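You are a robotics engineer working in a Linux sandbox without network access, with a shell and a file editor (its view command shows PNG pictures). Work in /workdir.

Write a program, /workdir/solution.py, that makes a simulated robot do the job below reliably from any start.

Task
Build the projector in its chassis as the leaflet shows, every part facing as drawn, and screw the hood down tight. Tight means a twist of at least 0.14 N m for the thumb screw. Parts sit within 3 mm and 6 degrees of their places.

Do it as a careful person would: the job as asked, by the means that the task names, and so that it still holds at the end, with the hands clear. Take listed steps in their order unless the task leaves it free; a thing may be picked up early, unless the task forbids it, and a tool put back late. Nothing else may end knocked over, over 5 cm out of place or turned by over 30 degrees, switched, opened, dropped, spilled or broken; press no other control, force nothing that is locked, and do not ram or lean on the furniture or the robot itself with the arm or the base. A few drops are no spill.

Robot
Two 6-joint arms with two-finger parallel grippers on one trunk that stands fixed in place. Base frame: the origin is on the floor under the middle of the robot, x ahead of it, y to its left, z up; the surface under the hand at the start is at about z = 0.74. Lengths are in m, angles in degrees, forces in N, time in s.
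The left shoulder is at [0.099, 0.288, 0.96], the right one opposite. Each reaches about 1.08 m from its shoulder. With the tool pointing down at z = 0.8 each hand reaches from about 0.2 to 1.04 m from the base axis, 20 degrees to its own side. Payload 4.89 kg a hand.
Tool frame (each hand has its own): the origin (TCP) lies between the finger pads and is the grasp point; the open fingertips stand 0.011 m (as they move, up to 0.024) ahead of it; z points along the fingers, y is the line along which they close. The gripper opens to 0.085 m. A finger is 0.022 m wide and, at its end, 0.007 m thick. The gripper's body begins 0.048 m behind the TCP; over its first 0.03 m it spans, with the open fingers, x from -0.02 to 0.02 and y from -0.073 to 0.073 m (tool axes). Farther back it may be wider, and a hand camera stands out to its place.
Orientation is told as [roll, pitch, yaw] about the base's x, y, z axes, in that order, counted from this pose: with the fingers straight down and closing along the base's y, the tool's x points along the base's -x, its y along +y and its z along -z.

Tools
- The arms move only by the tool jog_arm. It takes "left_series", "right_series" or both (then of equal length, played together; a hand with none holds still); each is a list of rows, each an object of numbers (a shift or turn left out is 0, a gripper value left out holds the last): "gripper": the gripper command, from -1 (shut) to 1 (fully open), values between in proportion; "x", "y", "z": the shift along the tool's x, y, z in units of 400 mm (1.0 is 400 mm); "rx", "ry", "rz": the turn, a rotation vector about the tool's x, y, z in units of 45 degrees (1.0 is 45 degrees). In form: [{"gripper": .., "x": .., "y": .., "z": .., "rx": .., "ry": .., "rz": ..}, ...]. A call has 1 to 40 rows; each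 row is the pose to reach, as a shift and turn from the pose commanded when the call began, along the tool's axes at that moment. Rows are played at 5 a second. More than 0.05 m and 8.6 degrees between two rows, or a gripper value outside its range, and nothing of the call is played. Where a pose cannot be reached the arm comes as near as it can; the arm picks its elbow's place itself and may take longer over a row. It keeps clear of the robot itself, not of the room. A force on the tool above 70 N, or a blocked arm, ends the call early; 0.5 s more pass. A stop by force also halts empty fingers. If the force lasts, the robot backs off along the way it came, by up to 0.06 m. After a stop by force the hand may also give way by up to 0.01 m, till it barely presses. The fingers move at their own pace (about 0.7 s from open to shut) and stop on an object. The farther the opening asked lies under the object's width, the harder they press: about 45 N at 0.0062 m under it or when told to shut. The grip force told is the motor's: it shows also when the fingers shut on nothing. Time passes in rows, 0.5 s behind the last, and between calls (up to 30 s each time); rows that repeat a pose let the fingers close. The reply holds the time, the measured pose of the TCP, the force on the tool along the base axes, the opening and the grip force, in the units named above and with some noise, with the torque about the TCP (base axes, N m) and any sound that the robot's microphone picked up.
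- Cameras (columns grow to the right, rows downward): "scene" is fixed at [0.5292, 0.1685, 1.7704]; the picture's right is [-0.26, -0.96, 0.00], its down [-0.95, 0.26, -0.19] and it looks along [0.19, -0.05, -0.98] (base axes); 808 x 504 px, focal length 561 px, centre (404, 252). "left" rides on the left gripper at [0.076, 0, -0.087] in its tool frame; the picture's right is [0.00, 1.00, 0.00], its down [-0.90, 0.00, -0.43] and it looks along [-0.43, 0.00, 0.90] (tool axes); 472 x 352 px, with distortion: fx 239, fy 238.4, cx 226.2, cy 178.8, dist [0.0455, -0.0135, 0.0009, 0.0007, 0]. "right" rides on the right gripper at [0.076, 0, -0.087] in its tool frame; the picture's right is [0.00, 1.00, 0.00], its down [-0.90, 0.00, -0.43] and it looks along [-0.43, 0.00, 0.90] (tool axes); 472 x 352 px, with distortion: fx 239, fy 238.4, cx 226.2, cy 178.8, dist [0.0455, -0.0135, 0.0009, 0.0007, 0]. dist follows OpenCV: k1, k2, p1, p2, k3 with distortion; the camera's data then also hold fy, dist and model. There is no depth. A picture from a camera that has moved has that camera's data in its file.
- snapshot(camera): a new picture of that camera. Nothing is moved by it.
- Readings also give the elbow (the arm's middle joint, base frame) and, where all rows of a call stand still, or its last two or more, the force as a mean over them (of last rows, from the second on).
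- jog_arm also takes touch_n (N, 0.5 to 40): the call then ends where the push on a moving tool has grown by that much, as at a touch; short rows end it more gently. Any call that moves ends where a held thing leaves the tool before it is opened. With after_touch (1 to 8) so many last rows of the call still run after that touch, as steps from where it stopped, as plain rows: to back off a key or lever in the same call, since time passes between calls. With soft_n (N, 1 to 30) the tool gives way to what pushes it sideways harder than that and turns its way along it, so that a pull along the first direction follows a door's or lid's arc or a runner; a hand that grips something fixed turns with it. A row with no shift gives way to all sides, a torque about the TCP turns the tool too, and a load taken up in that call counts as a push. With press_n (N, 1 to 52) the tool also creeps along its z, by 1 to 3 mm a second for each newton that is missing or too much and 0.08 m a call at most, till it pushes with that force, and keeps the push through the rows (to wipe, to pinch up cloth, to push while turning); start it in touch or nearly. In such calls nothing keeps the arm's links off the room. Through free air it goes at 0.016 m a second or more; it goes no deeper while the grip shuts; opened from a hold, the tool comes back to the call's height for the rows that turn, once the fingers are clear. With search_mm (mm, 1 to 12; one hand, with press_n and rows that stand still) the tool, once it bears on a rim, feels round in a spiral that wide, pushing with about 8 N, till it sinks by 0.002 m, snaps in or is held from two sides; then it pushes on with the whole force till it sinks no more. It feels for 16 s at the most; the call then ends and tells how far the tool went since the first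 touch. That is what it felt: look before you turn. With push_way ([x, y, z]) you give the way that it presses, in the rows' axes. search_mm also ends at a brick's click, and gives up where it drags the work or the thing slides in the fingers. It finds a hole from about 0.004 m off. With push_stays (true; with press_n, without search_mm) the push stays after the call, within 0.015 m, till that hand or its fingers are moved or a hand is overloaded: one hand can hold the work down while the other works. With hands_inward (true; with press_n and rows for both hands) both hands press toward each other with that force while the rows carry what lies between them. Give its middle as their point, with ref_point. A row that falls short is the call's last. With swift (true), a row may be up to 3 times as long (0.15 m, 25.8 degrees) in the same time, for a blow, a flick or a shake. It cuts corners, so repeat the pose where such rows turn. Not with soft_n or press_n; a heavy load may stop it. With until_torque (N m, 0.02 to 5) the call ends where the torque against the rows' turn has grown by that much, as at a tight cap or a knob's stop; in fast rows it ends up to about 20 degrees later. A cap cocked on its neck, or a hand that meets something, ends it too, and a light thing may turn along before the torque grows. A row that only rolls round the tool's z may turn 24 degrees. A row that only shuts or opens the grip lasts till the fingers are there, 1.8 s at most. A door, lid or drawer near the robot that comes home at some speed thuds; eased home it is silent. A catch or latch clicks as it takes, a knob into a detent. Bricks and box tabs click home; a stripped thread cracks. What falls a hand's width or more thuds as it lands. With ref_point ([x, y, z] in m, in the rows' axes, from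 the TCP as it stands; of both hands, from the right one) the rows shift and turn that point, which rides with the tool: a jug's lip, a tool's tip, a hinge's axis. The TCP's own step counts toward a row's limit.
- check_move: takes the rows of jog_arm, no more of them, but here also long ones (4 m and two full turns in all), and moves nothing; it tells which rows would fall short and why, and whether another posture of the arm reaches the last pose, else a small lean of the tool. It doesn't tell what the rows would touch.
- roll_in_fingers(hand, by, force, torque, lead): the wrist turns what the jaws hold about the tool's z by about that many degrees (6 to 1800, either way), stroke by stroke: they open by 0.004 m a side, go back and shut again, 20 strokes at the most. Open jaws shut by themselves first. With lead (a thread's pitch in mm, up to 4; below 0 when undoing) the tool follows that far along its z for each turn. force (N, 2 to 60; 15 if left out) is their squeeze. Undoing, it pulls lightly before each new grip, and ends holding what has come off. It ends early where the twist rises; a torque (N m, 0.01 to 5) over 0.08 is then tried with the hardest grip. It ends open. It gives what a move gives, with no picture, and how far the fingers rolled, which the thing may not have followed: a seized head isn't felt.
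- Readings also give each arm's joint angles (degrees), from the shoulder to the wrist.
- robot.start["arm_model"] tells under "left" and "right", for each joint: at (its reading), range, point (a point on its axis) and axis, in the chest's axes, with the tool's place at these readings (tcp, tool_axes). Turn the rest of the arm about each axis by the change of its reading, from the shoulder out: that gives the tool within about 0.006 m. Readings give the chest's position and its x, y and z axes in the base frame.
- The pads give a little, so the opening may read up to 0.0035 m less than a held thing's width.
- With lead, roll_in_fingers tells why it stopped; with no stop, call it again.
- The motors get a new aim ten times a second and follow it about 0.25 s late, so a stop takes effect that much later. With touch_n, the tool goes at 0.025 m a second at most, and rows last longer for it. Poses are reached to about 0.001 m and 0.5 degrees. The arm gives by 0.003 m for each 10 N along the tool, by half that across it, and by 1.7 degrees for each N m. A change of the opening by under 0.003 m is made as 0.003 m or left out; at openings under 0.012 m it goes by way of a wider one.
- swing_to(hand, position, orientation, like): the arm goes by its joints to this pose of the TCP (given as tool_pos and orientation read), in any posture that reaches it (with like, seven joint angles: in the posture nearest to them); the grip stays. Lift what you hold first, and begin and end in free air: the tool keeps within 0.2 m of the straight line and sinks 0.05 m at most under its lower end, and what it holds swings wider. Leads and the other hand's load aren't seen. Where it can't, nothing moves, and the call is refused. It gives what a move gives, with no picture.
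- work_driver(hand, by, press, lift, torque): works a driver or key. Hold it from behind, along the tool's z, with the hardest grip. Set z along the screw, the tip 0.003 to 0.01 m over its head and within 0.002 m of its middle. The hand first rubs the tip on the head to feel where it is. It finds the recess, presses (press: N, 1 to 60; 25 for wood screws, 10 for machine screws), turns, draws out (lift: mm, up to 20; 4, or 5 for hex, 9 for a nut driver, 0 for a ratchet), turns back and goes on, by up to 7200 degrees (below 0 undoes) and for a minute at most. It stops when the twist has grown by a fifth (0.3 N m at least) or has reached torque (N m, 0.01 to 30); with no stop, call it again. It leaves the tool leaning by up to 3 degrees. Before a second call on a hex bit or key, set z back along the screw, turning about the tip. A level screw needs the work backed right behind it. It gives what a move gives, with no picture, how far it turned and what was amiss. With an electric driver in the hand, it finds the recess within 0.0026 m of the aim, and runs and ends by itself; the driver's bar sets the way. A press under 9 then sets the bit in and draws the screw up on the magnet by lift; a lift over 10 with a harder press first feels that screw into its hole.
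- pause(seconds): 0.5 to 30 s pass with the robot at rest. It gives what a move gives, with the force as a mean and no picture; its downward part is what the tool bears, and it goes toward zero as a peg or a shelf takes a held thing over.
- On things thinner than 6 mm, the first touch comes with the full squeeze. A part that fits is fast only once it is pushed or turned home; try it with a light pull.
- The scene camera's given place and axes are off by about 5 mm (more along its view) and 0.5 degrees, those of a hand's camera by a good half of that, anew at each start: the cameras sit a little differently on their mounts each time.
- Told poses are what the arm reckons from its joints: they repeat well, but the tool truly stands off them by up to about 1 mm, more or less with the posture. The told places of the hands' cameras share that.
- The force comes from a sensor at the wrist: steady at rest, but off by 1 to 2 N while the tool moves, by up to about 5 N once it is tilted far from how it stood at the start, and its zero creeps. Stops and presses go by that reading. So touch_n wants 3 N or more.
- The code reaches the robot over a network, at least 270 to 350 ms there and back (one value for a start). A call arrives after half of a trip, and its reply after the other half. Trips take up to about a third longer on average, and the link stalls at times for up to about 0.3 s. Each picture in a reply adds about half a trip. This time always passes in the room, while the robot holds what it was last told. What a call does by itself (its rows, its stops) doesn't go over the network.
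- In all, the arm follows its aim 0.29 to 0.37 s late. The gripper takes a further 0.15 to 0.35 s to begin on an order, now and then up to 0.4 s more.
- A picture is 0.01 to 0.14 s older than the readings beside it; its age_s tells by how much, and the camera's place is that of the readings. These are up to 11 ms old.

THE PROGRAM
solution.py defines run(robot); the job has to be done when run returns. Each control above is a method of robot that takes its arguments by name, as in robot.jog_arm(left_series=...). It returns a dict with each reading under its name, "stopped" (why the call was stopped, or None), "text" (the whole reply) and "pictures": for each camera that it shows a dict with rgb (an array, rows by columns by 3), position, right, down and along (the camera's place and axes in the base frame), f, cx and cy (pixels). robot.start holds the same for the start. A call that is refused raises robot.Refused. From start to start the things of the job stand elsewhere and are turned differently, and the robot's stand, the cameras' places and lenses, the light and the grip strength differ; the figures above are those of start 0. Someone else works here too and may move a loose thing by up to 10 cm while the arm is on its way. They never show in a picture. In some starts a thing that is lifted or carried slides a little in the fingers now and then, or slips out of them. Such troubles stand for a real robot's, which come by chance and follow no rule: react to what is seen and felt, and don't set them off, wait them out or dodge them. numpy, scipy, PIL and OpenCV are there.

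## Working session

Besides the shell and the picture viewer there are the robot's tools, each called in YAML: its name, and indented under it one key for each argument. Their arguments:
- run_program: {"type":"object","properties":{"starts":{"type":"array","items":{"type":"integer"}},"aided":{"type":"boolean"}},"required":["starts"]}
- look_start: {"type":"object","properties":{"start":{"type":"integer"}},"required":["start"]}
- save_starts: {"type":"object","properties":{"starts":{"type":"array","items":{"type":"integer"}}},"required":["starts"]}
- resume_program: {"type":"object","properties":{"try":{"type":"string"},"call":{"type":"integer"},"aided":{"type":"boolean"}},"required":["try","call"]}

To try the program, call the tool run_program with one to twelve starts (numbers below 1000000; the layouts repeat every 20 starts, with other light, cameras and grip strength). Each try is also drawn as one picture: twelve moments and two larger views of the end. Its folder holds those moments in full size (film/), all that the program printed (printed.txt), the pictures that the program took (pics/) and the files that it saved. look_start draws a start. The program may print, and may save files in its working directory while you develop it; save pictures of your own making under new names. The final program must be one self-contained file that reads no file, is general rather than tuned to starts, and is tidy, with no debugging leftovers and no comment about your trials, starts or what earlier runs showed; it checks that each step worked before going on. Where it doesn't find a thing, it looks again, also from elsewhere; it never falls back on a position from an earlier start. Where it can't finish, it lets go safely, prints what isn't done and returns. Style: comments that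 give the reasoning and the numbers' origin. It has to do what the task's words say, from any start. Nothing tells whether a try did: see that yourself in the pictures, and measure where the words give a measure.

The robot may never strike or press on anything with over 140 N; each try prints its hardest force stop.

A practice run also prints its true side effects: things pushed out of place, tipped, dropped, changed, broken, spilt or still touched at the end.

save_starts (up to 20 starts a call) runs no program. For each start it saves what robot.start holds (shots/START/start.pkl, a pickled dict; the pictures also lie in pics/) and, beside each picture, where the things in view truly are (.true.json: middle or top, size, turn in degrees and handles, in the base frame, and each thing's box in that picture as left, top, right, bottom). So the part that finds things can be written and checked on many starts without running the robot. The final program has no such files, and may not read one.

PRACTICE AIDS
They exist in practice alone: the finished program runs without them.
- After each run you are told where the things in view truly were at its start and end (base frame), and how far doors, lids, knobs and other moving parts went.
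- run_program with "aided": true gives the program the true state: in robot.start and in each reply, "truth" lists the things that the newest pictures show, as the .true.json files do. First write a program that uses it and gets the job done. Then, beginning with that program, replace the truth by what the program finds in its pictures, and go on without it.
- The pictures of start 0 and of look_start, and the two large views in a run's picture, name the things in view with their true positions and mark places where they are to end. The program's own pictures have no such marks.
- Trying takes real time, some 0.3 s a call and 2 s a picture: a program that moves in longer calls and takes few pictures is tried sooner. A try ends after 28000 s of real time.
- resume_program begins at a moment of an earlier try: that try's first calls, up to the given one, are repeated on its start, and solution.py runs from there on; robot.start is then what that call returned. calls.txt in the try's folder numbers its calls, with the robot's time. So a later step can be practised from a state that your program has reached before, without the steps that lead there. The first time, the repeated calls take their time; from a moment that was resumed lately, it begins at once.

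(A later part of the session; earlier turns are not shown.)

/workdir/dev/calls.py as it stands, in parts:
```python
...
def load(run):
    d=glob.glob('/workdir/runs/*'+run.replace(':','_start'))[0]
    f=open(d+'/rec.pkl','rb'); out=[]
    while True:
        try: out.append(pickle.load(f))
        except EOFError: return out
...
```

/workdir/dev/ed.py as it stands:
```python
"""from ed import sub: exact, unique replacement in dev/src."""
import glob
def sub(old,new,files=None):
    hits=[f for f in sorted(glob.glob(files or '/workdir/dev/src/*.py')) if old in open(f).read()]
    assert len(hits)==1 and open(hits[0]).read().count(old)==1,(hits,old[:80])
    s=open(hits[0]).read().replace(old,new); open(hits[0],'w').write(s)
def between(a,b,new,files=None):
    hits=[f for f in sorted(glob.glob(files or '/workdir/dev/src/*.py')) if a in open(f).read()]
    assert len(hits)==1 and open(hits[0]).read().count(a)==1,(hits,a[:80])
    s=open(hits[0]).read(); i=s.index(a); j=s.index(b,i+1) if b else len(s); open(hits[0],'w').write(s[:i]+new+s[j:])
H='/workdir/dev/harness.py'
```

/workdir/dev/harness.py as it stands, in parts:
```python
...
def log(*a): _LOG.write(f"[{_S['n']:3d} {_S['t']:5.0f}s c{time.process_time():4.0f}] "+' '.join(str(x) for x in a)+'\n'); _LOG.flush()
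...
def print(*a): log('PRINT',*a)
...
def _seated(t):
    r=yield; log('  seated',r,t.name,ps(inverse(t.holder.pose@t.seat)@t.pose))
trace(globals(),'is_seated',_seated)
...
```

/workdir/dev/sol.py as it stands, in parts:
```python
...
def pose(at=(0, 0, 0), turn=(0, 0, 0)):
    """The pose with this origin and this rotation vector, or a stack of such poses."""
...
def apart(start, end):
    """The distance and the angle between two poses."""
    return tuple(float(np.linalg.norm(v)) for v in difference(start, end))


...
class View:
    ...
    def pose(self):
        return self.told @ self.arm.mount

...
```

run_program:
  starts: [32,52,25,34,24,26,28,39]
  aided: true

```text
start 32: the program ran to its end; ended at 517 s after 188 calls; force stops 0; side effects: none; picture: runs/016_start32/film.png
truly, at the start (base frame, m): finned lamp block middle [0.704, 0.131, 0.761], turned 100.0 degrees; blue light funnel middle [0.747, 0.223, 0.761], turned -11.0 degrees; fresnel lens middle [0.89, 0.295, 0.767], turned -90.0 degrees; picture panel middle [0.89, 0.255, 0.767], turned -90.0 degrees; fresnel lens middle [0.89, 0.175, 0.767], turned -90.0 degrees; fold mirror middle [0.89, 0.215, 0.767], turned -90.0 degrees; lens unit middle [0.788, -0.173, 0.76], turned 113.0 degrees; cooling fan middle [0.674, 0.239, 0.76], turned 37.0 degrees; driver board middle [0.89, 0.135, 0.765], turned -90.0 degrees; projector hood middle [0.849, -0.359, 0.774], turned -85.0 degrees; thumb screw middle [0.727, -0.234, 0.751], turned -172.0 degrees; thumb screw middle [0.931, -0.102, 0.751], turned 51.0 degrees; projector chassis middle [0.83, -0.03, 0.772], turned -90.0 degrees
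truly, at the end (base frame, m): finned lamp block middle [0.704, 0.131, 0.761], turned 100.0 degrees; blue light funnel middle [0.747, 0.223, 0.761], turned -11.0 degrees; fresnel lens middle [0.89, 0.295, 0.767], turned -90.0 degrees; picture panel middle [0.89, 0.255, 0.767], turned -90.0 degrees; fresnel lens middle [0.89, 0.175, 0.767], turned -90.0 degrees; fold mirror middle [0.89, 0.215, 0.767], turned -90.0 degrees; lens unit middle [0.779, -0.18, 0.76], turned 102.0 degrees; cooling fan middle [0.674, 0.239, 0.76], turned 37.0 degrees; driver board middle [0.89, 0.135, 0.765], turned -90.0 degrees; projector hood middle [0.85, -0.359, 0.774], turned -85.0 degrees; thumb screw middle [0.727, -0.234, 0.751], turned -172.0 degrees; thumb screw middle [0.821, -0.25, 0.748], turned -12.0 degrees

start 52: the program ran to its end; ended at 1749 s after 600 calls; force stops 0; side effects: none; picture: runs/016_start52/film.png
truly, at the start (base frame, m): finned lamp block middle [0.704, 0.131, 0.761], turned 100.0 degrees; blue light funnel middle [0.747, 0.223, 0.761], turned -11.0 degrees; fresnel lens middle [0.89, 0.295, 0.767], turned -90.0 degrees; picture panel middle [0.89, 0.255, 0.767], turned -90.0 degrees; fresnel lens middle [0.89, 0.175, 0.767], turned -90.0 degrees; fold mirror middle [0.89, 0.215, 0.767], turned -90.0 degrees; lens unit middle [0.788, -0.173, 0.76], turned 113.0 degrees; cooling fan middle [0.674, 0.239, 0.76], turned 37.0 degrees; driver board middle [0.89, 0.135, 0.765], turned -90.0 degrees; projector hood middle [0.849, -0.359, 0.774], turned -85.0 degrees; thumb screw middle [0.727, -0.234, 0.751], turned -172.0 degrees; thumb screw middle [0.931, -0.102, 0.751], turned 51.0 degrees
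truly, at the end (base frame, m): finned lamp block middle [0.858, 0.047, 0.771], turned -90.0 degrees; blue light funnel middle [0.858, 0.009, 0.771], turned -90.0 degrees; fresnel lens middle [0.857, -0.066, 0.772], turned -90.0 degrees; picture panel middle [0.857, -0.045, 0.772], turned 90.0 degrees; fresnel lens middle [0.857, -0.024, 0.772], turned -90.0 degrees; fold mirror middle [0.857, -0.098, 0.772], turned -45.0 degrees; lens unit middle [0.778, -0.098, 0.77], turned -90.0 degrees; cooling fan middle [0.796, 0.026, 0.77], turned -90.0 degrees; driver board middle [0.784, -0.032, 0.77], turned 0.0 degrees; projector hood middle [0.83, -0.03, 0.784], turned -90.0 degrees; thumb screw middle [0.882, -0.115, 0.802], turned -168.0 degrees; thumb screw middle [0.778, 0.055, 0.802], turned 25.0 degrees

start 25: the program ran to its end; ended at 1816 s after 597 calls; force stops 0; side effects: none; picture: runs/016_start25/film.png
truly, at the start (base frame, m): finned lamp block middle [0.635, 0.174, 0.761], turned -126.0 degrees; blue light funnel middle [0.905, 0.319, 0.761], turned -36.0 degrees; fresnel lens middle [0.79, 0.345, 0.767], turned -90.0 degrees; picture panel middle [0.79, 0.305, 0.767], turned -90.0 degrees; fresnel lens middle [0.79, 0.225, 0.767], turned -90.0 degrees; fold mirror middle [0.79, 0.265, 0.767], turned -90.0 degrees; lens unit middle [0.522, -0.034, 0.76], turned -110.0 degrees; cooling fan middle [0.531, 0.079, 0.76], turned 1.0 degrees; driver board middle [0.79, 0.185, 0.765], turned -90.0 degrees; projector hood middle [0.69, -0.331, 0.774], turned -174.0 degrees; thumb screw middle [0.618, 0.062, 0.751], turned -89.0 degrees; thumb screw middle [0.659, 0.271, 0.751], turned 15.0 degrees; projector chassis middle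 [0.73, 0.02, 0.772], turned -90.0 degrees
truly, at the end (base frame, m): lens unit middle [0.678, -0.049, 0.77], turned -90.0 degrees; projector hood middle [0.73, 0.02, 0.784], turned -90.0 degrees; thumb screw middle [0.678, 0.105, 0.802], turned 155.0 degrees; thumb screw middle [0.782, -0.066, 0.802], turned -178.0 degrees

start 34: the program ran to its end; ended at 369 s after 149 calls; force stops 0; side effects: none; picture: runs/016_start34/film.png
truly, at the start (base frame, m): finned lamp block middle [0.662, 0.073, 0.761], turned -168.0 degrees; blue light funnel middle [0.772, 0.235, 0.761], turned -139.0 degrees; fresnel lens middle [0.89, 0.245, 0.767], turned -90.0 degrees; picture panel middle [0.89, 0.205, 0.767], turned -90.0 degrees; fresnel lens middle [0.89, 0.125, 0.767], turned -90.0 degrees; fold mirror middle [0.89, 0.165, 0.767], turned -90.0 degrees; lens unit middle [0.69, -0.029, 0.76], turned -8.0 degrees; cooling fan middle [0.721, 0.031, 0.76], turned -73.0 degrees; driver board middle [0.89, 0.085, 0.765], turned -90.0 degrees; projector hood middle [0.853, -0.414, 0.774], turned 3.0 degrees; thumb screw middle [0.931, -0.108, 0.751], turned 102.0 degrees; thumb screw middle [0.609, -0.015, 0.751], turned -151.0 degrees; projector chassis middle [0.83, -0.08, 0.772], turned -90.0 degrees; projector leaflet middle [1.093, -0.137, 0.873], turned -96.0 degrees
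truly, at the end (base frame, m):

start 24: the program ran to its end; ended at 1563 s after 499 calls; force stops 0; side effects: none; picture: runs/016_start24/film.png
truly, at the start (base frame, m): finned lamp block middle [0.503, 0.207, 0.761], turned 71.0 degrees; blue light funnel middle [0.639, 0.321, 0.761], turned -75.0 degrees; fresnel lens middle [0.74, 0.395, 0.767], turned -90.0 degrees; picture panel middle [0.74, 0.355, 0.767], turned -90.0 degrees; fresnel lens middle [0.74, 0.275, 0.767], turned -90.0 degrees; fold mirror middle [0.74, 0.315, 0.767], turned -90.0 degrees; lens unit middle [0.562, 0.317, 0.76], turned 103.0 degrees; cooling fan middle [0.746, -0.076, 0.76], turned 61.0 degrees; driver board middle [0.74, 0.235, 0.765], turned -90.0 degrees; projector hood middle [0.662, -0.268, 0.774], turned -177.0 degrees; thumb screw middle [0.494, -0.124, 0.751], turned 6.0 degrees; thumb screw middle [0.496, 0.111, 0.751], turned 167.0 degrees; projector chassis middle [0.68, 0.07, 0.772], turned -90.0 degrees; projector leaflet middle [0.939, -0.017, 0.873], turned -108.0 degrees
truly, at the end (base frame, m): lens unit middle [0.628, 0.002, 0.77], turned -90.0 degrees; projector hood middle [0.68, 0.07, 0.784], turned -90.0 degrees; thumb screw middle [0.628, 0.155, 0.802], turned -26.0 degrees; thumb screw middle [0.732, -0.015, 0.802], turned -158.0 degrees

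start 26: the program ran to its end; ended at 833 s after 302 calls; force stops 0; side effects: none; picture: runs/016_start26/film.png
truly, at the start (base frame, m): finned lamp block middle [0.617, 0.183, 0.761], turned 128.0 degrees; blue light funnel middle [0.82, 0.35, 0.761], turned 91.0 degrees; fresnel lens middle [0.74, 0.295, 0.767], turned -90.0 degrees; picture panel middle [0.74, 0.255, 0.767], turned -90.0 degrees; fresnel lens middle [0.74, 0.175, 0.767], turned -90.0 degrees; fold mirror middle [0.74, 0.215, 0.767], turned -90.0 degrees; lens unit middle [0.48, 0.027, 0.76], turned 134.0 degrees; cooling fan middle [0.573, 0.112, 0.76], turned 178.0 degrees; driver board middle [0.74, 0.135, 0.765], turned -90.0 degrees; projector hood middle [0.674, -0.315, 0.774], turned 176.0 degrees; thumb screw middle [0.551, -0.033, 0.751], turned 75.0 degrees; thumb screw middle [0.487, -0.237, 0.751], turned 165.0 degrees; projector chassis middle [0.68, -0.03, 0.772], turned -90.0 degrees; projector leaflet middle [0.923, -0.11, 0.873], turned -92.0 degrees
truly, at the end (base frame, m): finned lamp block middle [0.709, 0.046, 0.771], turned -90.0 degrees; blue light funnel middle [0.708, 0.008, 0.771], turned -90.0 degrees; fresnel lens middle [0.709, -0.025, 0.772], turned -90.0 degrees; picture panel middle [0.74, 0.255, 0.767], turned -90.0 degrees; fresnel lens middle [0.473, 0.06, 0.757], turned -64.0 degrees; fold mirror middle [0.74, 0.215, 0.767], turned -90.0 degrees; lens unit middle [0.48, 0.027, 0.76], turned 134.0 degrees; cooling fan middle [0.573, 0.112, 0.76], turned 178.0 degrees; driver board middle [0.74, 0.135, 0.765], turned -90.0 degrees; projector hood middle [0.674, -0.315, 0.774], turned 176.0 degrees; thumb screw middle [0.551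, -0.033, 0.751], turned 75.0 degrees; thumb screw middle [0.487, -0.237, 0.751], turned 165.0 degrees

start 28: the program ran to its end; ended at 587 s after 213 calls; force stops 0; side effects: none; picture: runs/016_start28/film.png
truly, at the start (base frame, m): finned lamp block middle [0.69, 0.049, 0.761], turned -45.0 degrees; blue light funnel middle [0.657, -0.066, 0.761], turned 175.0 degrees; fresnel lens middle [0.84, 0.195, 0.767], turned -90.0 degrees; picture panel middle [0.84, 0.155, 0.767], turned -90.0 degrees; fresnel lens middle [0.84, 0.075, 0.767], turned -90.0 degrees; fold mirror middle [0.84, 0.115, 0.767], turned -90.0 degrees; lens unit middle [0.745, 0.185, 0.76], turned -149.0 degrees; cooling fan middle [0.775, 0.052, 0.76], turned 98.0 degrees; driver board middle [0.84, 0.035, 0.765], turned -90.0 degrees; projector hood middle [0.789, -0.498, 0.774], turned 164.0 degrees; thumb screw middle [0.601, -0.352, 0.751], turned -101.0 degrees; thumb screw middle [0.906, -0.18, 0.751], turned 110.0 degrees; projector chassis middle [0.78, -0.13, 0.772], turned -90.0 degrees
truly, at the end (base frame, m): finned lamp block middle [0.808, -0.053, 0.771], turned -90.0 degrees; blue light funnel middle [0.808, -0.091, 0.771], turned -90.0 degrees; fresnel lens middle [0.815, -0.134, 0.763], turned 0.0 degrees; picture panel middle [0.84, 0.155, 0.767], turned -90.0 degrees; fresnel lens middle [0.84, 0.075, 0.767], turned -90.0 degrees; fold mirror middle [0.84, 0.115, 0.767], turned -90.0 degrees; lens unit middle [0.745, 0.185, 0.76], turned -149.0 degrees; cooling fan middle [0.775, 0.052, 0.76], turned 98.0 degrees; driver board middle [0.84, 0.035, 0.765], turned -90.0 degrees; projector hood middle [0.789, -0.498, 0.774], turned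 164.0 degrees; thumb screw middle [0.601, -0.352, 0.751], turned -101.0 degrees; thumb screw middle [0.906, -0.18, 0.751], turned 110.0 degrees

start 39: the program ran to its end; ended at 677 s after 239 calls; force stops 0; side effects: none; picture: runs/016_start39/film.png
truly, at the start (base frame, m): finned lamp block middle [0.601, 0.181, 0.761], turned 70.0 degrees; blue light funnel middle [0.972, 0.254, 0.761], turned 35.0 degrees; fresnel lens middle [0.84, 0.295, 0.767], turned -90.0 degrees; picture panel middle [0.84, 0.255, 0.767], turned -90.0 degrees; fresnel lens middle [0.84, 0.175, 0.767], turned -90.0 degrees; fold mirror middle [0.84, 0.215, 0.767], turned -90.0 degrees; lens unit middle [0.776, 0.38, 0.76], turned -124.0 degrees; cooling fan middle [0.808, -0.213, 0.76], turned -146.0 degrees; driver board middle [0.84, 0.135, 0.765], turned -90.0 degrees; projector hood middle [0.655, -0.375, 0.774], turned -67.0 degrees; thumb screw middle [0.896, -0.281, 0.751], turned -146.0 degrees; thumb screw middle [0.64, 0.091, 0.751], turned -96.0 degrees; projector chassis middle [0.78, -0.03, 0.772], turned -90.0 degrees
truly, at the end (base frame, m): finned lamp block middle [0.808, 0.046, 0.771], turned -90.0 degrees; blue light funnel middle [0.808, 0.009, 0.771], turned -90.0 degrees; fresnel lens middle [0.813, -0.049, 0.762], turned 0.0 degrees; picture panel middle [0.84, 0.255, 0.767], turned -90.0 degrees; fresnel lens middle [0.808, -0.024, 0.772], turned 90.0 degrees; fold mirror middle [0.84, 0.215, 0.767], turned -90.0 degrees; lens unit middle [0.776, 0.38, 0.76], turned -124.0 degrees; cooling fan middle [0.808, -0.213, 0.76], turned -146.0 degrees; driver board middle [0.84, 0.135, 0.765], turned -90.0 degrees; projector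 hood middle [0.655, -0.375, 0.774], turned -67.0 degrees; thumb screw middle [0.896, -0.281, 0.751], turned -146.0 degrees; thumb screw middle [0.64, 0.091, 0.751], turned -96.0 degrees
```

```bash
cd /workdir; N=30 W=130 dev/brief 016 | grep -v "slipped out" | awk '!(s[substr($0,index($0," "))]++>1 && /Setback/)'
```

```text
== 24
57 seated False lamp (-61.7 -204.9 -10.5|0 0 161.4)
85 seated False funnel (-212.2 -69.1 -10.5|0 0 14.3)
109 seated False first fresnel lens (-319 31.7 -4.9|0 0 -180)
134 seated False second fresnel lens (-240.7 31.6 -5.4|0 0 -179.7)
141 FORCED DROP second fresnel lens row 19 of 22
154 seated False second fresnel lens (-68 3 24.5|7.9 -89.7 7.9)
162 seated False funnel (.7 .1 -2.8|-1.6 .2 1.1)
175 seated False second fresnel lens (-67.9 3.2 24.2|7.7 -91.7 8.1)
200 seated False picture panel (-300.4 31.7 -5.1|0 0 -179.7)
226 seated False mirror (-199.3 243.6 -5.2|0 0 -44.6)
250 seated False lens unit (-312.5 -90.2 -10.4|0 0 -166.5)
275 seated False board (105.3 166.9 -5.6|0 0 -89.7)
301 seated False fan (202 101 -10.3|0 0 151.1)
324 seated False hood (337.4 -16.1 -10.2|0 0 -87.1)
332 seated False hood (337.5 -17 -10|0 0 -87.1)
357 seated False first thumb screw (-123.4 -227.1 -64.1|-78.7 -62.7 -78.7)
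382 seated False second thumb screw (279.3 -141.4 -63.5|73.6 -66.4 73.6)
390 Setback fit second thumb screw: fingers have not closed on second thumb screw as they should.
395 study FAILED second thumb screw is not there (486.1 -123.9 752.8|4.6 -89.9 4.6) ERR(11.2 63.9 4.8 yaw -116 tilt 90/60)
406 seated False second thumb screw (344.3 -152.3 -62|56.3 -41.5 95.7)
410 seated False second thumb screw (344.5 -152.3 -62.8|56.6 -41.2 96.3)
416 FORCED DROP second thumb screw row 3 of 7
429 seated False second thumb screw (346.6 -157.8 -63.6|84 -58.4 84)
433 seated False second thumb screw (346.6 -157.6 -63.7|83.7 -58.7 83.7)
499 PRINT The projector is built and its hood is screwed down tight.
499 END pics 142
== 25
56 seated False lamp (-78.1 -123 -9.7|0 0 -36.1)
80 seated False funnel (-260.9 146.9 -10.1|0 0 54.3)
104 seated False first fresnel lens (-319 32 -4.8|0 0 .5)
111 FORCED DROP first fresnel lens row 13 of 17
125 seated False first fresnel lens (24.2 2.5 -3.3|-8.1 89.7 8.1)
137 seated False first fresnel lens (24.4 2.9 -3.1|-8.2 89.7 8.2)
142 seated False first fresnel lens (24.3 2.9 -3.2|-7.9 89.8 7.9)
149 FORCED DROP first fresnel lens row 7 of 22
161 seated False first fresnel lens (30.6 2.5 -8.9|-51.1 51 72)
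174 seated False first fresnel lens (30.4 2.6 -9.2|-51.1 51.1 72.2)
199 seated False second fresnel lens (-240.6 30.6 -4.8|0 0 -179.6)
224 seated False picture panel (-300.1 31.1 -4.9|0 0 .3)
231 FORCED DROP picture panel row 4 of 16
243 seated False picture panel (-197.2 5.2 -10.1|.3 46.8 .2)
256 seated False board (106.6 165.5 -5.6|6.4 4.9 -89.9)
260 seated False picture panel (-197.7 5.5 -11.1|.2 47 .2)
280 seated False picture panel (-174.2 -198.8 -9.5|0 0 90.3)
299 seated False picture panel (.6 -2.2 -2.4|0 0 .2)
323 seated False mirror (-198 243.8 -5|0 0 -45)
329 FORCED DROP mirror row 4 of 7
342 seated False mirror (-196.2 243.4 -4.7|1.6 3.8 -45.3)
346 seated False board (107.1 164.4 -4.6|6.4 5.7 -90)
350 seated False mirror (-196.4 244 -5.1|2.2 4.9 -45.1)
378 seated False lens unit (-10.1 -156 -10.4|0 0 -19.8)
404 seated False board (105.7 164.9 -4.6|5.9 5.5 -89.7)
428 seated False fan (-2.2 -164.3 -10.2|0 0 -89.8)
== 26
58 seated False lamp (-137.3 -91.5 -10.2|0 0 -142.3)
83 seated False funnel (-341 111.2 -10|0 0 -178.8)
109 seated False first fresnel lens (-319.4 30.7 -5.1|0 0 0)
132 seated False second fresnel lens (-241.6 31.2 -5.6|0 0 -.1)
140 FORCED DROP second fresnel lens row 8 of 14
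152 seated False second fresnel lens (-51.2 18.5 24.1|.5 90 -.5)
160 seated False first fresnel lens (2.5 .6 1.4|3 2.5 -3.5)
164 seated False first fresnel lens (.5 -.1 .3|.6 5 -.4)
164 Setback fit first fresnel lens: no grip reaches first fresnel lens.
168 seated False first fresnel lens (2.5 .6 1.3|2.6 2.8 -3.4)
168 Setback fit first fresnel lens: no grip reaches first fresnel lens.
176 seated False second fresnel lens (-51 18.4 24.4|.5 88.2 -.4)
181 seated False second fresnel lens (-51.1 18.1 24.4|.7 87.8 -.2)
187 FORCED DROP second fresnel lens row 2 of 7
199 seated False second fresnel lens (-23.9 2.9 5.3|-19.8 130.5 53.9)
215 seated False second fresnel lens (-24 2.5 6.3|-19.9 130.3 54.2)
223 FORCED DROP second fresnel lens row 11 of 22
235 seated False second fresnel lens (-126 -235.3 -14.8|154 35.8 -63.6)
239 seated False fan (-85.8 -73.5 -9.8|0 0 88.8)
244 seated False second fresnel lens (-126.2 -235.1 -14.5|154.3 34.8 -62.4)
244 Setback fit second fresnel lens: no grip leads second fresnel lens to its seat.
248 seated False second fresnel lens (-125.9 -235.1 -14.5|154.2 34.8 -62.7)
248 Setback fit second fresnel lens: no grip leads second fresnel lens to its seat.
252 seated False second fresnel lens (-126.1 -235 -15|154 34.8 -63.5)
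256 seated False second fresnel lens (-126.2 -235 -14.6|154.1 34.7 -62.9)
== 28
58 seated False lamp (-102.9 -118.4 -10.5|0 0 45.5)
81 seated False funnel (-24.3 -150.7 -9.7|0 0 -94.9)
107 seated False first fresnel lens (-318.6 32.6 -4.3|0 0 179.9)
115 FORCED DROP first fresnel lens row 14 of 17
127 seated False first fresnel lens (10.1 7 -8|-109.3 14.8 -113.1)
139 seated False first fresnel lens (10.4 6.7 -8.1|-111.6 13.2 -111.1)
143 seated False first fresnel lens (10.1 6.9 -8.1|-109.7 14.5 -112.5)
147 seated False first fresnel lens (10.4 6.6 -7.9|-111.4 13.3 -111.1)
151 seated False first fresnel lens (10.1 6.8 -8|-109.4 14.4 -113.2)
155 seated False first fresnel lens (10.4 6.7 -8|-111.5 13.4 -110.7)
159 seated False first fresnel lens (10 7 -8.5|-109.4 14.5 -112.7)
163 seated False first fresnel lens (10.3 6.8 -8|-111.1 13.3 -111.2)
167 seated False first fresnel lens (10 6.8 -8.3|-109.3 14.4 -113)
171 seated False first fresnel lens (10.4 7 -8|-112 13 -110.6)
175 seated False first fresnel lens (10.3 6.6 -7.8|-111.3 13.2 -111.4)
179 seated False first fresnel lens (10.2 7.2 -8.4|-110.3 13.4 -113.3)
183 seated False first fresnel lens (10.3 6.6 -8.1|-111 13.3 -111.3)
== 32
58 seated False second thumb screw (-157.7 151.8 -53.9|101.8 -40.6 101.8)
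65 FORCED DROP second thumb screw row 3 of 18
79 seated False second thumb screw (-29.4 22 -54.3|57.9 -75.8 57.9)
83 seated False lens unit (83.8 -22.8 -10.3|0 0 -167.9)
87 seated False second thumb screw (-29.2 22.1 -54.2|57.5 -76 57.5)
95 Setback move aside second thumb screw: fingers have not closed on second thumb screw as they should.
100 seated False lens unit (84.1 -22.9 -10.4|0 0 -168.4)
104 seated False hood (329.4 19.3 -10.4|0 0 5.2)
108 seated False first thumb screw (-221.1 -154.8 -53.7|-67.5 -70.4 -67.5)
112 seated False second thumb screw (-30.6 27.9 -52.6|28.2 -59.1 47.7)
116 seated False second thumb screw (-30.5 27.8 -52.6|27.5 -56.6 46.7)
116 Setback move aside second thumb screw: no grip reaches second thumb screw.
120 seated False second thumb screw (-30.7 27.9 -52.5|27.8 -56.5 47.3)
120 Setback move aside second thumb screw: no grip reaches second thumb screw.
124 seated False second thumb screw (-30.9 28.5 -53.3|28.3 -56.3 48.1)
128 seated False second thumb screw (-30.6 27.7 -52.4|27.1 -56.7 46.1)
132 seated False second thumb screw (-30.8 27.8 -52.3|28.2 -56.3 47.9)
136 seated False second thumb screw (-30.6 28 -52.5|27.6 -56.5 46.9)
142 seated False second thumb screw (-30.5 27.8 -52.2|27.3 -56.6 46.4)
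147 seated False second thumb screw (-30.6 27.8 -52.6|26.6 -56.9 45.1)
151 seated False second thumb screw (-30.9 27.9 -52.5|27.3 -56.6 46.4)
155 seated False second thumb screw (-30.8 27.6 -52.1|27 -56.7 45.9)
== 34
57 seated False first thumb screw (10.9 241.3 -54|76.5 -64.3 76.5)
65 Setback move aside first thumb screw: fingers have not closed on first thumb screw as they should.
72 seated False first thumb screw (22.3 308.8 -58.7|62.5 -168.8 0)
76 seated False first thumb screw (22.2 308.8 -58.4|109.9 -142.6 0)
76 Setback move aside first thumb screw: no grip leads first thumb screw to its seat.
80 seated False first thumb screw (22.3 308.9 -58.3|-130.6 123.9 0)
80 Setback move aside first thumb screw: no grip leads first thumb screw to its seat.
84 seated False first thumb screw (22.4 308.9 -58.4|-156.1 89.6 0)
88 seated False first thumb screw (22.2 309 -58.5|34.4 -176.7 0)
92 seated False first thumb screw (22.3 309.1 -59|-149.5 100.2 0)
96 seated False first thumb screw (22.4 309 -58.6|-140.3 112.8 0)
100 seated False first thumb screw (22.4 309.1 -58.6|76.2 -163.1 0)
104 seated False first thumb screw (22.4 309 -58.8|-158.1 -86 0)
108 seated False first thumb screw (22.5 309 -58.6|9.5 -179.7 0)
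112 seated False first thumb screw (22.4 308.8 -58.5|104.1 -146.8 0)
116 seated False first thumb screw (22.2 308.8 -58.3|24.1 -178.4 0)
120 seated False first thumb screw (22.5 309 -58.7|46.8 -173.8 0)
124 seated False first thumb screw (22.2 309 -58.6|-14.2 -179.4 0)
128 seated False first thumb screw (22.4 309 -58.7|-148.7 101.4 0)
== 39
55 seated False lamp (-135.2 -207.5 -10.5|0 0 159.6)
80 seated False funnel (-245.4 163.4 -9.9|0 0 125)
102 seated False first fresnel lens (-198.8 31.5 -5|0 0 -179.8)
127 seated False second fresnel lens (-361 31.4 -4.9|0 0 0)
134 FORCED DROP second fresnel lens row 13 of 18
146 seated False second fresnel lens (-16.2 4.5 -9.2|17.6 -88.4 -17.4)
160 seated False second fresnel lens (-16.4 4.7 -9.7|17.5 -89 -17.4)
160 Setback fit second fresnel lens: no grip reaches second fresnel lens.
165 seated False second fresnel lens (-16.5 4.8 -10.1|17.3 -89.2 -17.4)
165 Setback fit second fresnel lens: no grip reaches second fresnel lens.
170 seated False second fresnel lens (-16.2 4.9 -9.6|17.4 -89.2 -17.3)
174 seated False second fresnel lens (-16.4 4.6 -9.6|17.3 -89 -17.3)
178 seated False second fresnel lens (-16.4 4.7 -9.9|17.3 -89.4 -17.2)
183 seated False second fresnel lens (-16.4 4.9 -9.9|17.2 -88.9 -17.3)
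188 seated False second fresnel lens (-16.3 4.9 -9.6|17.3 -88.9 -17.4)
192 seated False second fresnel lens (-16.2 4.9 -9.7|17.4 -88.8 -17.5)
196 seated False second fresnel lens (-16.3 4.3 -9.6|17.5 -88.5 -17.4)
200 seated False second fresnel lens (-16.3 4.7 -9.8|17.4 -88.9 -17.4)
204 seated False second fresnel lens (-16.4 4.6 -9.7|17.6 -88.3 -17.5)
208 seated False second fresnel lens (-16.5 4.9 -9.5|17.4 -88.8 -17.4)
== 52
57 seated False second thumb screw (-157.2 152 -53.9|102.1 -40.3 102.1)
57 Setback move aside second thumb screw: no grip leads second thumb screw to its seat.
61 seated False second thumb screw (-157.1 152 -54|101.9 -40.5 101.9)
68 FORCED DROP second thumb screw row 10 of 17
81 seated False second thumb screw (-95.9 -110.6 -52.9|-34.3 -54.1 -58.2)
86 seated False lamp (-85.5 -153.5 -10.2|0 0 -169.5)
111 seated False funnel (-214.3 -111 -10.5|0 0 78.7)
133 seated False first fresnel lens (-199.3 32.2 -5|0 0 .1)
157 seated False second fresnel lens (-361.7 31.8 -5|0 0 .1)
164 FORCED DROP second fresnel lens row 2 of 18
176 seated False second fresnel lens (-328.3 57.6 -5.4|.1 16.6 -1.4)
180 seated False picture panel (-298.3 32.4 -4.7|.4 7.2 -.8)
184 seated False mirror (-198.9 244.5 -5.2|0 0 -45.1)
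188 seated False board (106.1 167.7 -4.8|0 0 -89.9)
192 seated False second fresnel lens (-328.4 57.7 -5.5|.4 16.9 -1.4)
216 seated False picture panel (-298.4 32.2 -5.5|0 7.5 .1)
223 FORCED DROP picture panel row 6 of 16
235 seated False picture panel (-138.5 3.5 -23.8|3.4 74.5 -2.5)
251 seated False board (106.1 167.2 -5.7|0 0 -89.8)
255 seated False picture panel (-138.5 3.1 -23.9|3.5 74.1 -2.5)
276 seated False picture panel (-45.7 -222.4 -10.3|0 0 135)
281 seated False picture panel (-45.7 -222.3 -9.8|0 0 134.6)
305 seated False mirror (-199.2 244.3 -5.4|0 0 -44.9)
316 seated False mirror (-200 244 -5.6|0 0 -44.8)
324 FORCED DROP mirror row 8 of 22
336 seated False mirror (-209.1 242.5 -16.7|102.2 2.9 -127.1)
```

```bash
cd /workdir/dev; python - <<'EOF'
from ed import *
sub("""    r=yield; log('  seated',r,""","""    r=yield
    if apart(t.holder.pose@t.seat,t.pose)[0]<10: log('  seated',r,""",H)
EOF
cat > slips.py <<'EOF'
from calls import *
for d in sorted(sum((glob.glob('/workdir/runs/'+a+'*') for a in sys.argv[1:]),[])):
    R=load(d[14:]); L=open(d+'/log.txt').read().split('\n'); carries=sum(' plan ' in l for l in L); out=[]
    for l in L:
        if 'reply' in l and 'left the tool' in l:
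            n=int(l[1:4]); name,kw,r=R[n]; h='left' if 'left_series' in kw else 'right'
            k=n
            while not (R[k][0]=='jog_arm' and 'gripper' in R[k][1].get(h+'_series',[{}])[0]): k-=1
            p=np.array(r[h+'_tool_pos'])*1000-np.array(R[k][2][h+'_tool_pos'])*1000
            what=[x for x in L if x.startswith('[%3d'%n) and 'slipped' in x]
            out.append((what[0].split(': the ')[-1].split(' has')[0] if what else '?',n-k,round(r['time']-R[k][2]['time']),p.round().tolist()))
    slides=[l.split('hold ')[1].split('|')[0] for l in L if ' hold (' in l and max(abs(float(x)) for x in l.split('hold (')[1].split('|')[0].split())>2]
    print(d[14:],carries,out,slides)
EOF
python slips.py 013 014 015 016 | grep -v '\[\] \[\]'; python slips.py 013 014 015 016 | awk '{s+=$2; n++} END {print n" tries",s" carries"}'
```

```text
013_start10 22 [('fan', 2, 7, [104.0, 53.0, 71.0]), ('hood', 2, 4, [6.0, 86.0, 73.0])] ['(-0.1 -0.2 -2.2', '(-0.6 -0.0 4.8']
014_start11 17 [('second thumb screw', 1, 2, [-0.0, 0.0, 35.0])] ['(-3.2 0.4 4.6']
015_start5 17 [('funnel', 2, 4, [-34.0, -52.0, 72.0]), ('hood', 2, 5, [14.0, 120.0, 74.0])] ['(-0.9 0.0 5.6']
015_start7 15 [] ['(0.4 -0.6 2.4']
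016_start24 16 [] ['(0.3 -0.1 3.1', '(-2.9 0.1 5.9']
016_start32 2 [('?', 0, 0, [0.0, 0.0, 0.0])] []
016_start52 22 [] ['(-0.9 -0.0 2.3']
23 tries 305 carries
```

```bash
cd /workdir/dev; cat zoom.py; python zoom.py 016:28,137,first\ fres,141 016:28,139,first\ fres,141 016:39,158,second\ fres,163 016:39,160,second\ fres,163 016:26,244,second\ fres,246 016:32,116,second\ thumb,118 016:34,57,first\ thumb,60 016:34,76,first\ thumb,78
```

```text
"""zoom.py RUN:start,n,thing[,state] ...: crops with and without overlay"""
from off import *
ims=[]; T={}
for a in sys.argv[1:]:
    r,n,th,*st=a.split(','); t=T[r]=T.get(r) or Try(r); T={r:t}; n=max(k for k in t.states if k<=int(n)); t.state(int(st[0]) if st else n); v=t.view(n)
    c=np.clip(v.project(t.thing(th).pose[:3,3]),90,v.size-90).astype(int)
    ims+=[draw(v,b,t.world,1.9,(*(c-90),*(c+90))) for b in ([],t.world.placed())]
sheet(ims,4)
```

View /workdir/dev/out/m.png

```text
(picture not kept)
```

```bash
cd /workdir/dev; ./lg 016:34 57 66; python calls.py 016:34 60 65 screw | cut -c1-260; echo; ./lg 016:24 382 391;  python calls.py 016:24 386 390 screw | cut -c1-260; echo; ./lg 016:32 87 95; python calls.py 016:32 91 94 screw | cut -c1-260; grep -h "plan.*width 28" ../runs/01[4-6]*/log.txt | cut -c20-170
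```

```text
57 seen first thumb screw 2 r (933.2 -116.3 751.8|78.7 -62.7 78.7) s1515 v0.66 e0.94 w0.94 ERR(.4 -.4 .8 yaw 1 tilt 90/90)
57 seated False first thumb screw (10.9 241.3 -54|76.5 -64.3 76.5)
57 plan first thumb screw right width 28 STOP (635 180 751.2|100.8 -41.8 100.8) lean 15->15 tip [-1. -.3 -8. ]
60 refit first thumb screw (.2 .1 0|0 0 0) ERR(.6 -.3 .8 yaw 3 tilt 90/90)
65 Setback move aside first thumb screw: fingers have not closed on first thumb screw as they should.
60 snapshot right rows 0 {} [([931.0, -108.0, 751.0], 102.0, 90), ([609.0, -15.0, 751.0], -151.0, 90)] 
61 jog_arm right rows 9 {touch_n: 5} last {x: 8.0, y: 0.2, z: 30.9, rx: 0.3, ry: 0.1, rz: 0.3} -> [ 925.1 -108.3  808.5] [-0.1, -14.9, 12.9] F[0.5, 0.2, 0.0] gap 0.0443 [] 
62 jog_arm right rows 11 {touch_n: 5} last {x: 9.1, y: 0.0, z: 34.1, rx: -0.1, ry: -0.1, rz: -0.1} -> [ 925.2 -108.2  772.6] [-0.1, -14.9, 12.9] F[0.7, 0.4, -0.1] gap 0.0443 [] 
63 jog_arm right rows 1 {} last {gripper: -0.5} -> [ 925.2 -108.2  772.6] [-0.1, -14.9, 12.9] F[0.3, 0.2, 0.0] gap 0.0211 [] 
64 jog_arm right rows 1 {} last {gripper: 0.0} -> [ 925.2 -108.2  772.6] [-0.1, -14.9, 12.9] F[0.3, 0.4, 0.2] gap 0.0443 [] 
65 jog_arm right rows 7 {} last {x: -9.0, y: 0.0, z: -33.8, rx: -0.0, ry: 0.0, rz: -0.0} -> [ 925.  -108.3  807.8] [-0.1, -14.9, 12.9] F[0.0, 0.2, -0.4] gap 0.0443 [] 

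382 seen second thumb screw 2 r (486.6 -124.1 752.8|4.7 -89.9 4.7) s1514 v0.64 e0.94 w0.93 ERR(.6 .7 1.8 yaw -3 tilt 90/90)
382 seated False second thumb screw (279.3 -141.4 -63.5|73.6 -66.4 73.6)
382 plan second thumb screw right width 22 final lean 30->60 tip [-2.6 . -1.5]
385 refit second thumb screw (-.4 .3 0|0 0 -.1) ERR(.2 .9 1.8 yaw -9 tilt 90/90)
390 Setback fit second thumb screw: fingers have not closed on second thumb screw as they should.
386 jog_arm right rows 10 {touch_n: 5} last {x: -17.9, y: -0.5, z: 30.8, rx: -0.0, ry: 0.4, rz: -0.1} -> [ 475.7 -125.5  804.1] [-0.2, 30.2, -173.7] F[-0.6, 0.9, 0.9] gap 0.0381 [([483.0, -187.0, 748.0], 113.0, 60), ([732.0, -15.0, 807.0], -152.0, 0)] 
387 jog_arm right rows 11 {touch_n: 5} last {x: -17.4, y: 0.1, z: 30.0, rx: -0.4, ry: -0.2, rz: 0.3} -> [ 476.1 -125.9  770.1] [0.3, 29.8, -174.0] F[0.1, 0.8, 1.2] gap 0.0381 [([483.0, -187.0, 748.0], 113.0, 60), ([732.0, -15.0, 807.0], -152.0, 0)] 
388 jog_arm right rows 1 {} last {gripper: -0.6} -> [ 476.1 -125.9  770.1] [0.3, 29.9, -174.0] F[-0.5, 0.7, 1.3] gap 0.0147 [([483.0, -187.0, 748.0], 113.0, 60), ([732.0, -15.0, 807.0], -152.0, 0)] 
389 jog_arm right rows 1 {} last {gripper: -0.1} -> [ 476.1 -125.9  770.1] [0.3, 29.8, -174.0] F[-0.2, 0.7, 1.7] gap 0.0381 [([483.0, -187.0, 748.0], 113.0, 60), ([732.0, -15.0, 807.0], -152.0, 0)] 
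390 jog_arm right rows 7 {} last {x: 17.4, y: 0.0, z: -30.4, rx: 0.0, ry: 0.0, rz: 0.0} -> [ 475.8 -125.5  804.8] [0.3, 29.9, -174.0] F[-0.4, 1.3, 0.5] gap 0.0381 [([483.0, -187.0, 748.0], 113.0, 60), ([732.0, -15.0, 807.0], -152.0, 0)] 

87 seen second thumb screw 2 r (808.6 -248.9 751.4|-8.2 -89.7 -8.2) s1201 v0.73 e0.87 w0.83 ERR(.6 -.4 .4 yaw -95 tilt 90/90)
87 seated False second thumb screw (-29.2 22.1 -54.2|57.5 -76 57.5)
87 plan second thumb screw right width 28 STOP (620 -225 751.3|100.8 -41.8 100.8) lean 24->24 tip [-3.6 7.1 -8. ]
90 refit second thumb screw (-.5 -.1 0|0 0 .2) ERR(.1 -.5 .4 yaw 82 tilt 90/90)
93 reply jog_arm ['stopped in row 1 (right hand): held thing left tool; commanded pose is now measured one']
95 Setback move aside second thumb screw: fingers have not closed on second thumb screw as they should.
91 jog_arm right rows 10 {touch_n: 5} last {x: 14.7, y: -0.6, z: 33.6, rx: -0.1, ry: 0.1, rz: -0.0} -> [ 819.6 -232.9  804.4] [-0.1, -24.2, -100.3] F[0.4, -0.3, 0.6] gap 0.034 [([727.0, -234.0, 751.0], -172.0, 90), ([816.0, -250.0, 751.0], -100.0, 90)] 
92 jog_arm right rows 11 {touch_n: 5} last {x: 14.0, y: -0.5, z: 32.1, rx: -0.1, ry: 0.1, rz: -0.0} -> [ 818.3 -233.2  769.5] [-0.1, -24.2, -100.3] F[0.5, -0.2, 0.1] gap 0.034 [([727.0, -234.0, 751.0], -172.0, 90), ([816.0, -250.0, 751.0], -100.0, 90)] 
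93 jog_arm right rows 1 {} last {gripper: -0.5} -> [ 818.3 -233.3  769.6] [0.0, -23.7, -100.4] F[-0.2, -0.4, 0.6] gap 0.0211 [([727.0, -234.0, 751.0], -172.0, 90), ([821.0, -250.0, 748.0], -13.0, 60)] stopped in row 1 (right hand):
94 jog_arm right rows 1 {} last {gripper: -0.2} -> [ 818.2 -233.3  769.6] [0.0, -23.7, -100.4] F[-0.3, -0.1, 0.7] gap 0.034 [([727.0, -234.0, 751.0], -172.0, 90), ([821.0, -250.0, 748.0], -12.0, 60)] 
 plan second thumb screw right width 28 STOP (635.0 15.0 751.5|35.2 -84.9 35.2) lean 0->0 tip [-1.  0. -8.]
 plan first thumb screw right width 28 STOP (620.0 165.0 752.1|69.3 -69.3 69.3) lean 15->15 tip [-2.9 -0.8 -8. ]
 plan first thumb screw left width 28 STOP (515.0 90.0 749.9|35.2 -84.9 35.2) lean 0->0 tip [-5.  0. -8.]
 plan second thumb screw left width 28 STOP (560.0 135.0 751.4|-35.2 -84.9 -35.2) lean 0->0 tip [-5.  0. -8.]
 plan second thumb screw right width 28 STOP (620.0 -225.0 751.3|100.8 -41.8 100.8) lean 24->24 tip [-3.6  7.1 -8. ]
 plan first thumb screw right width 28 STOP (635.0 180.0 751.2|100.8 -41.8 100.8) lean 15->15 tip [-1.  -0.3 -8. ]
```

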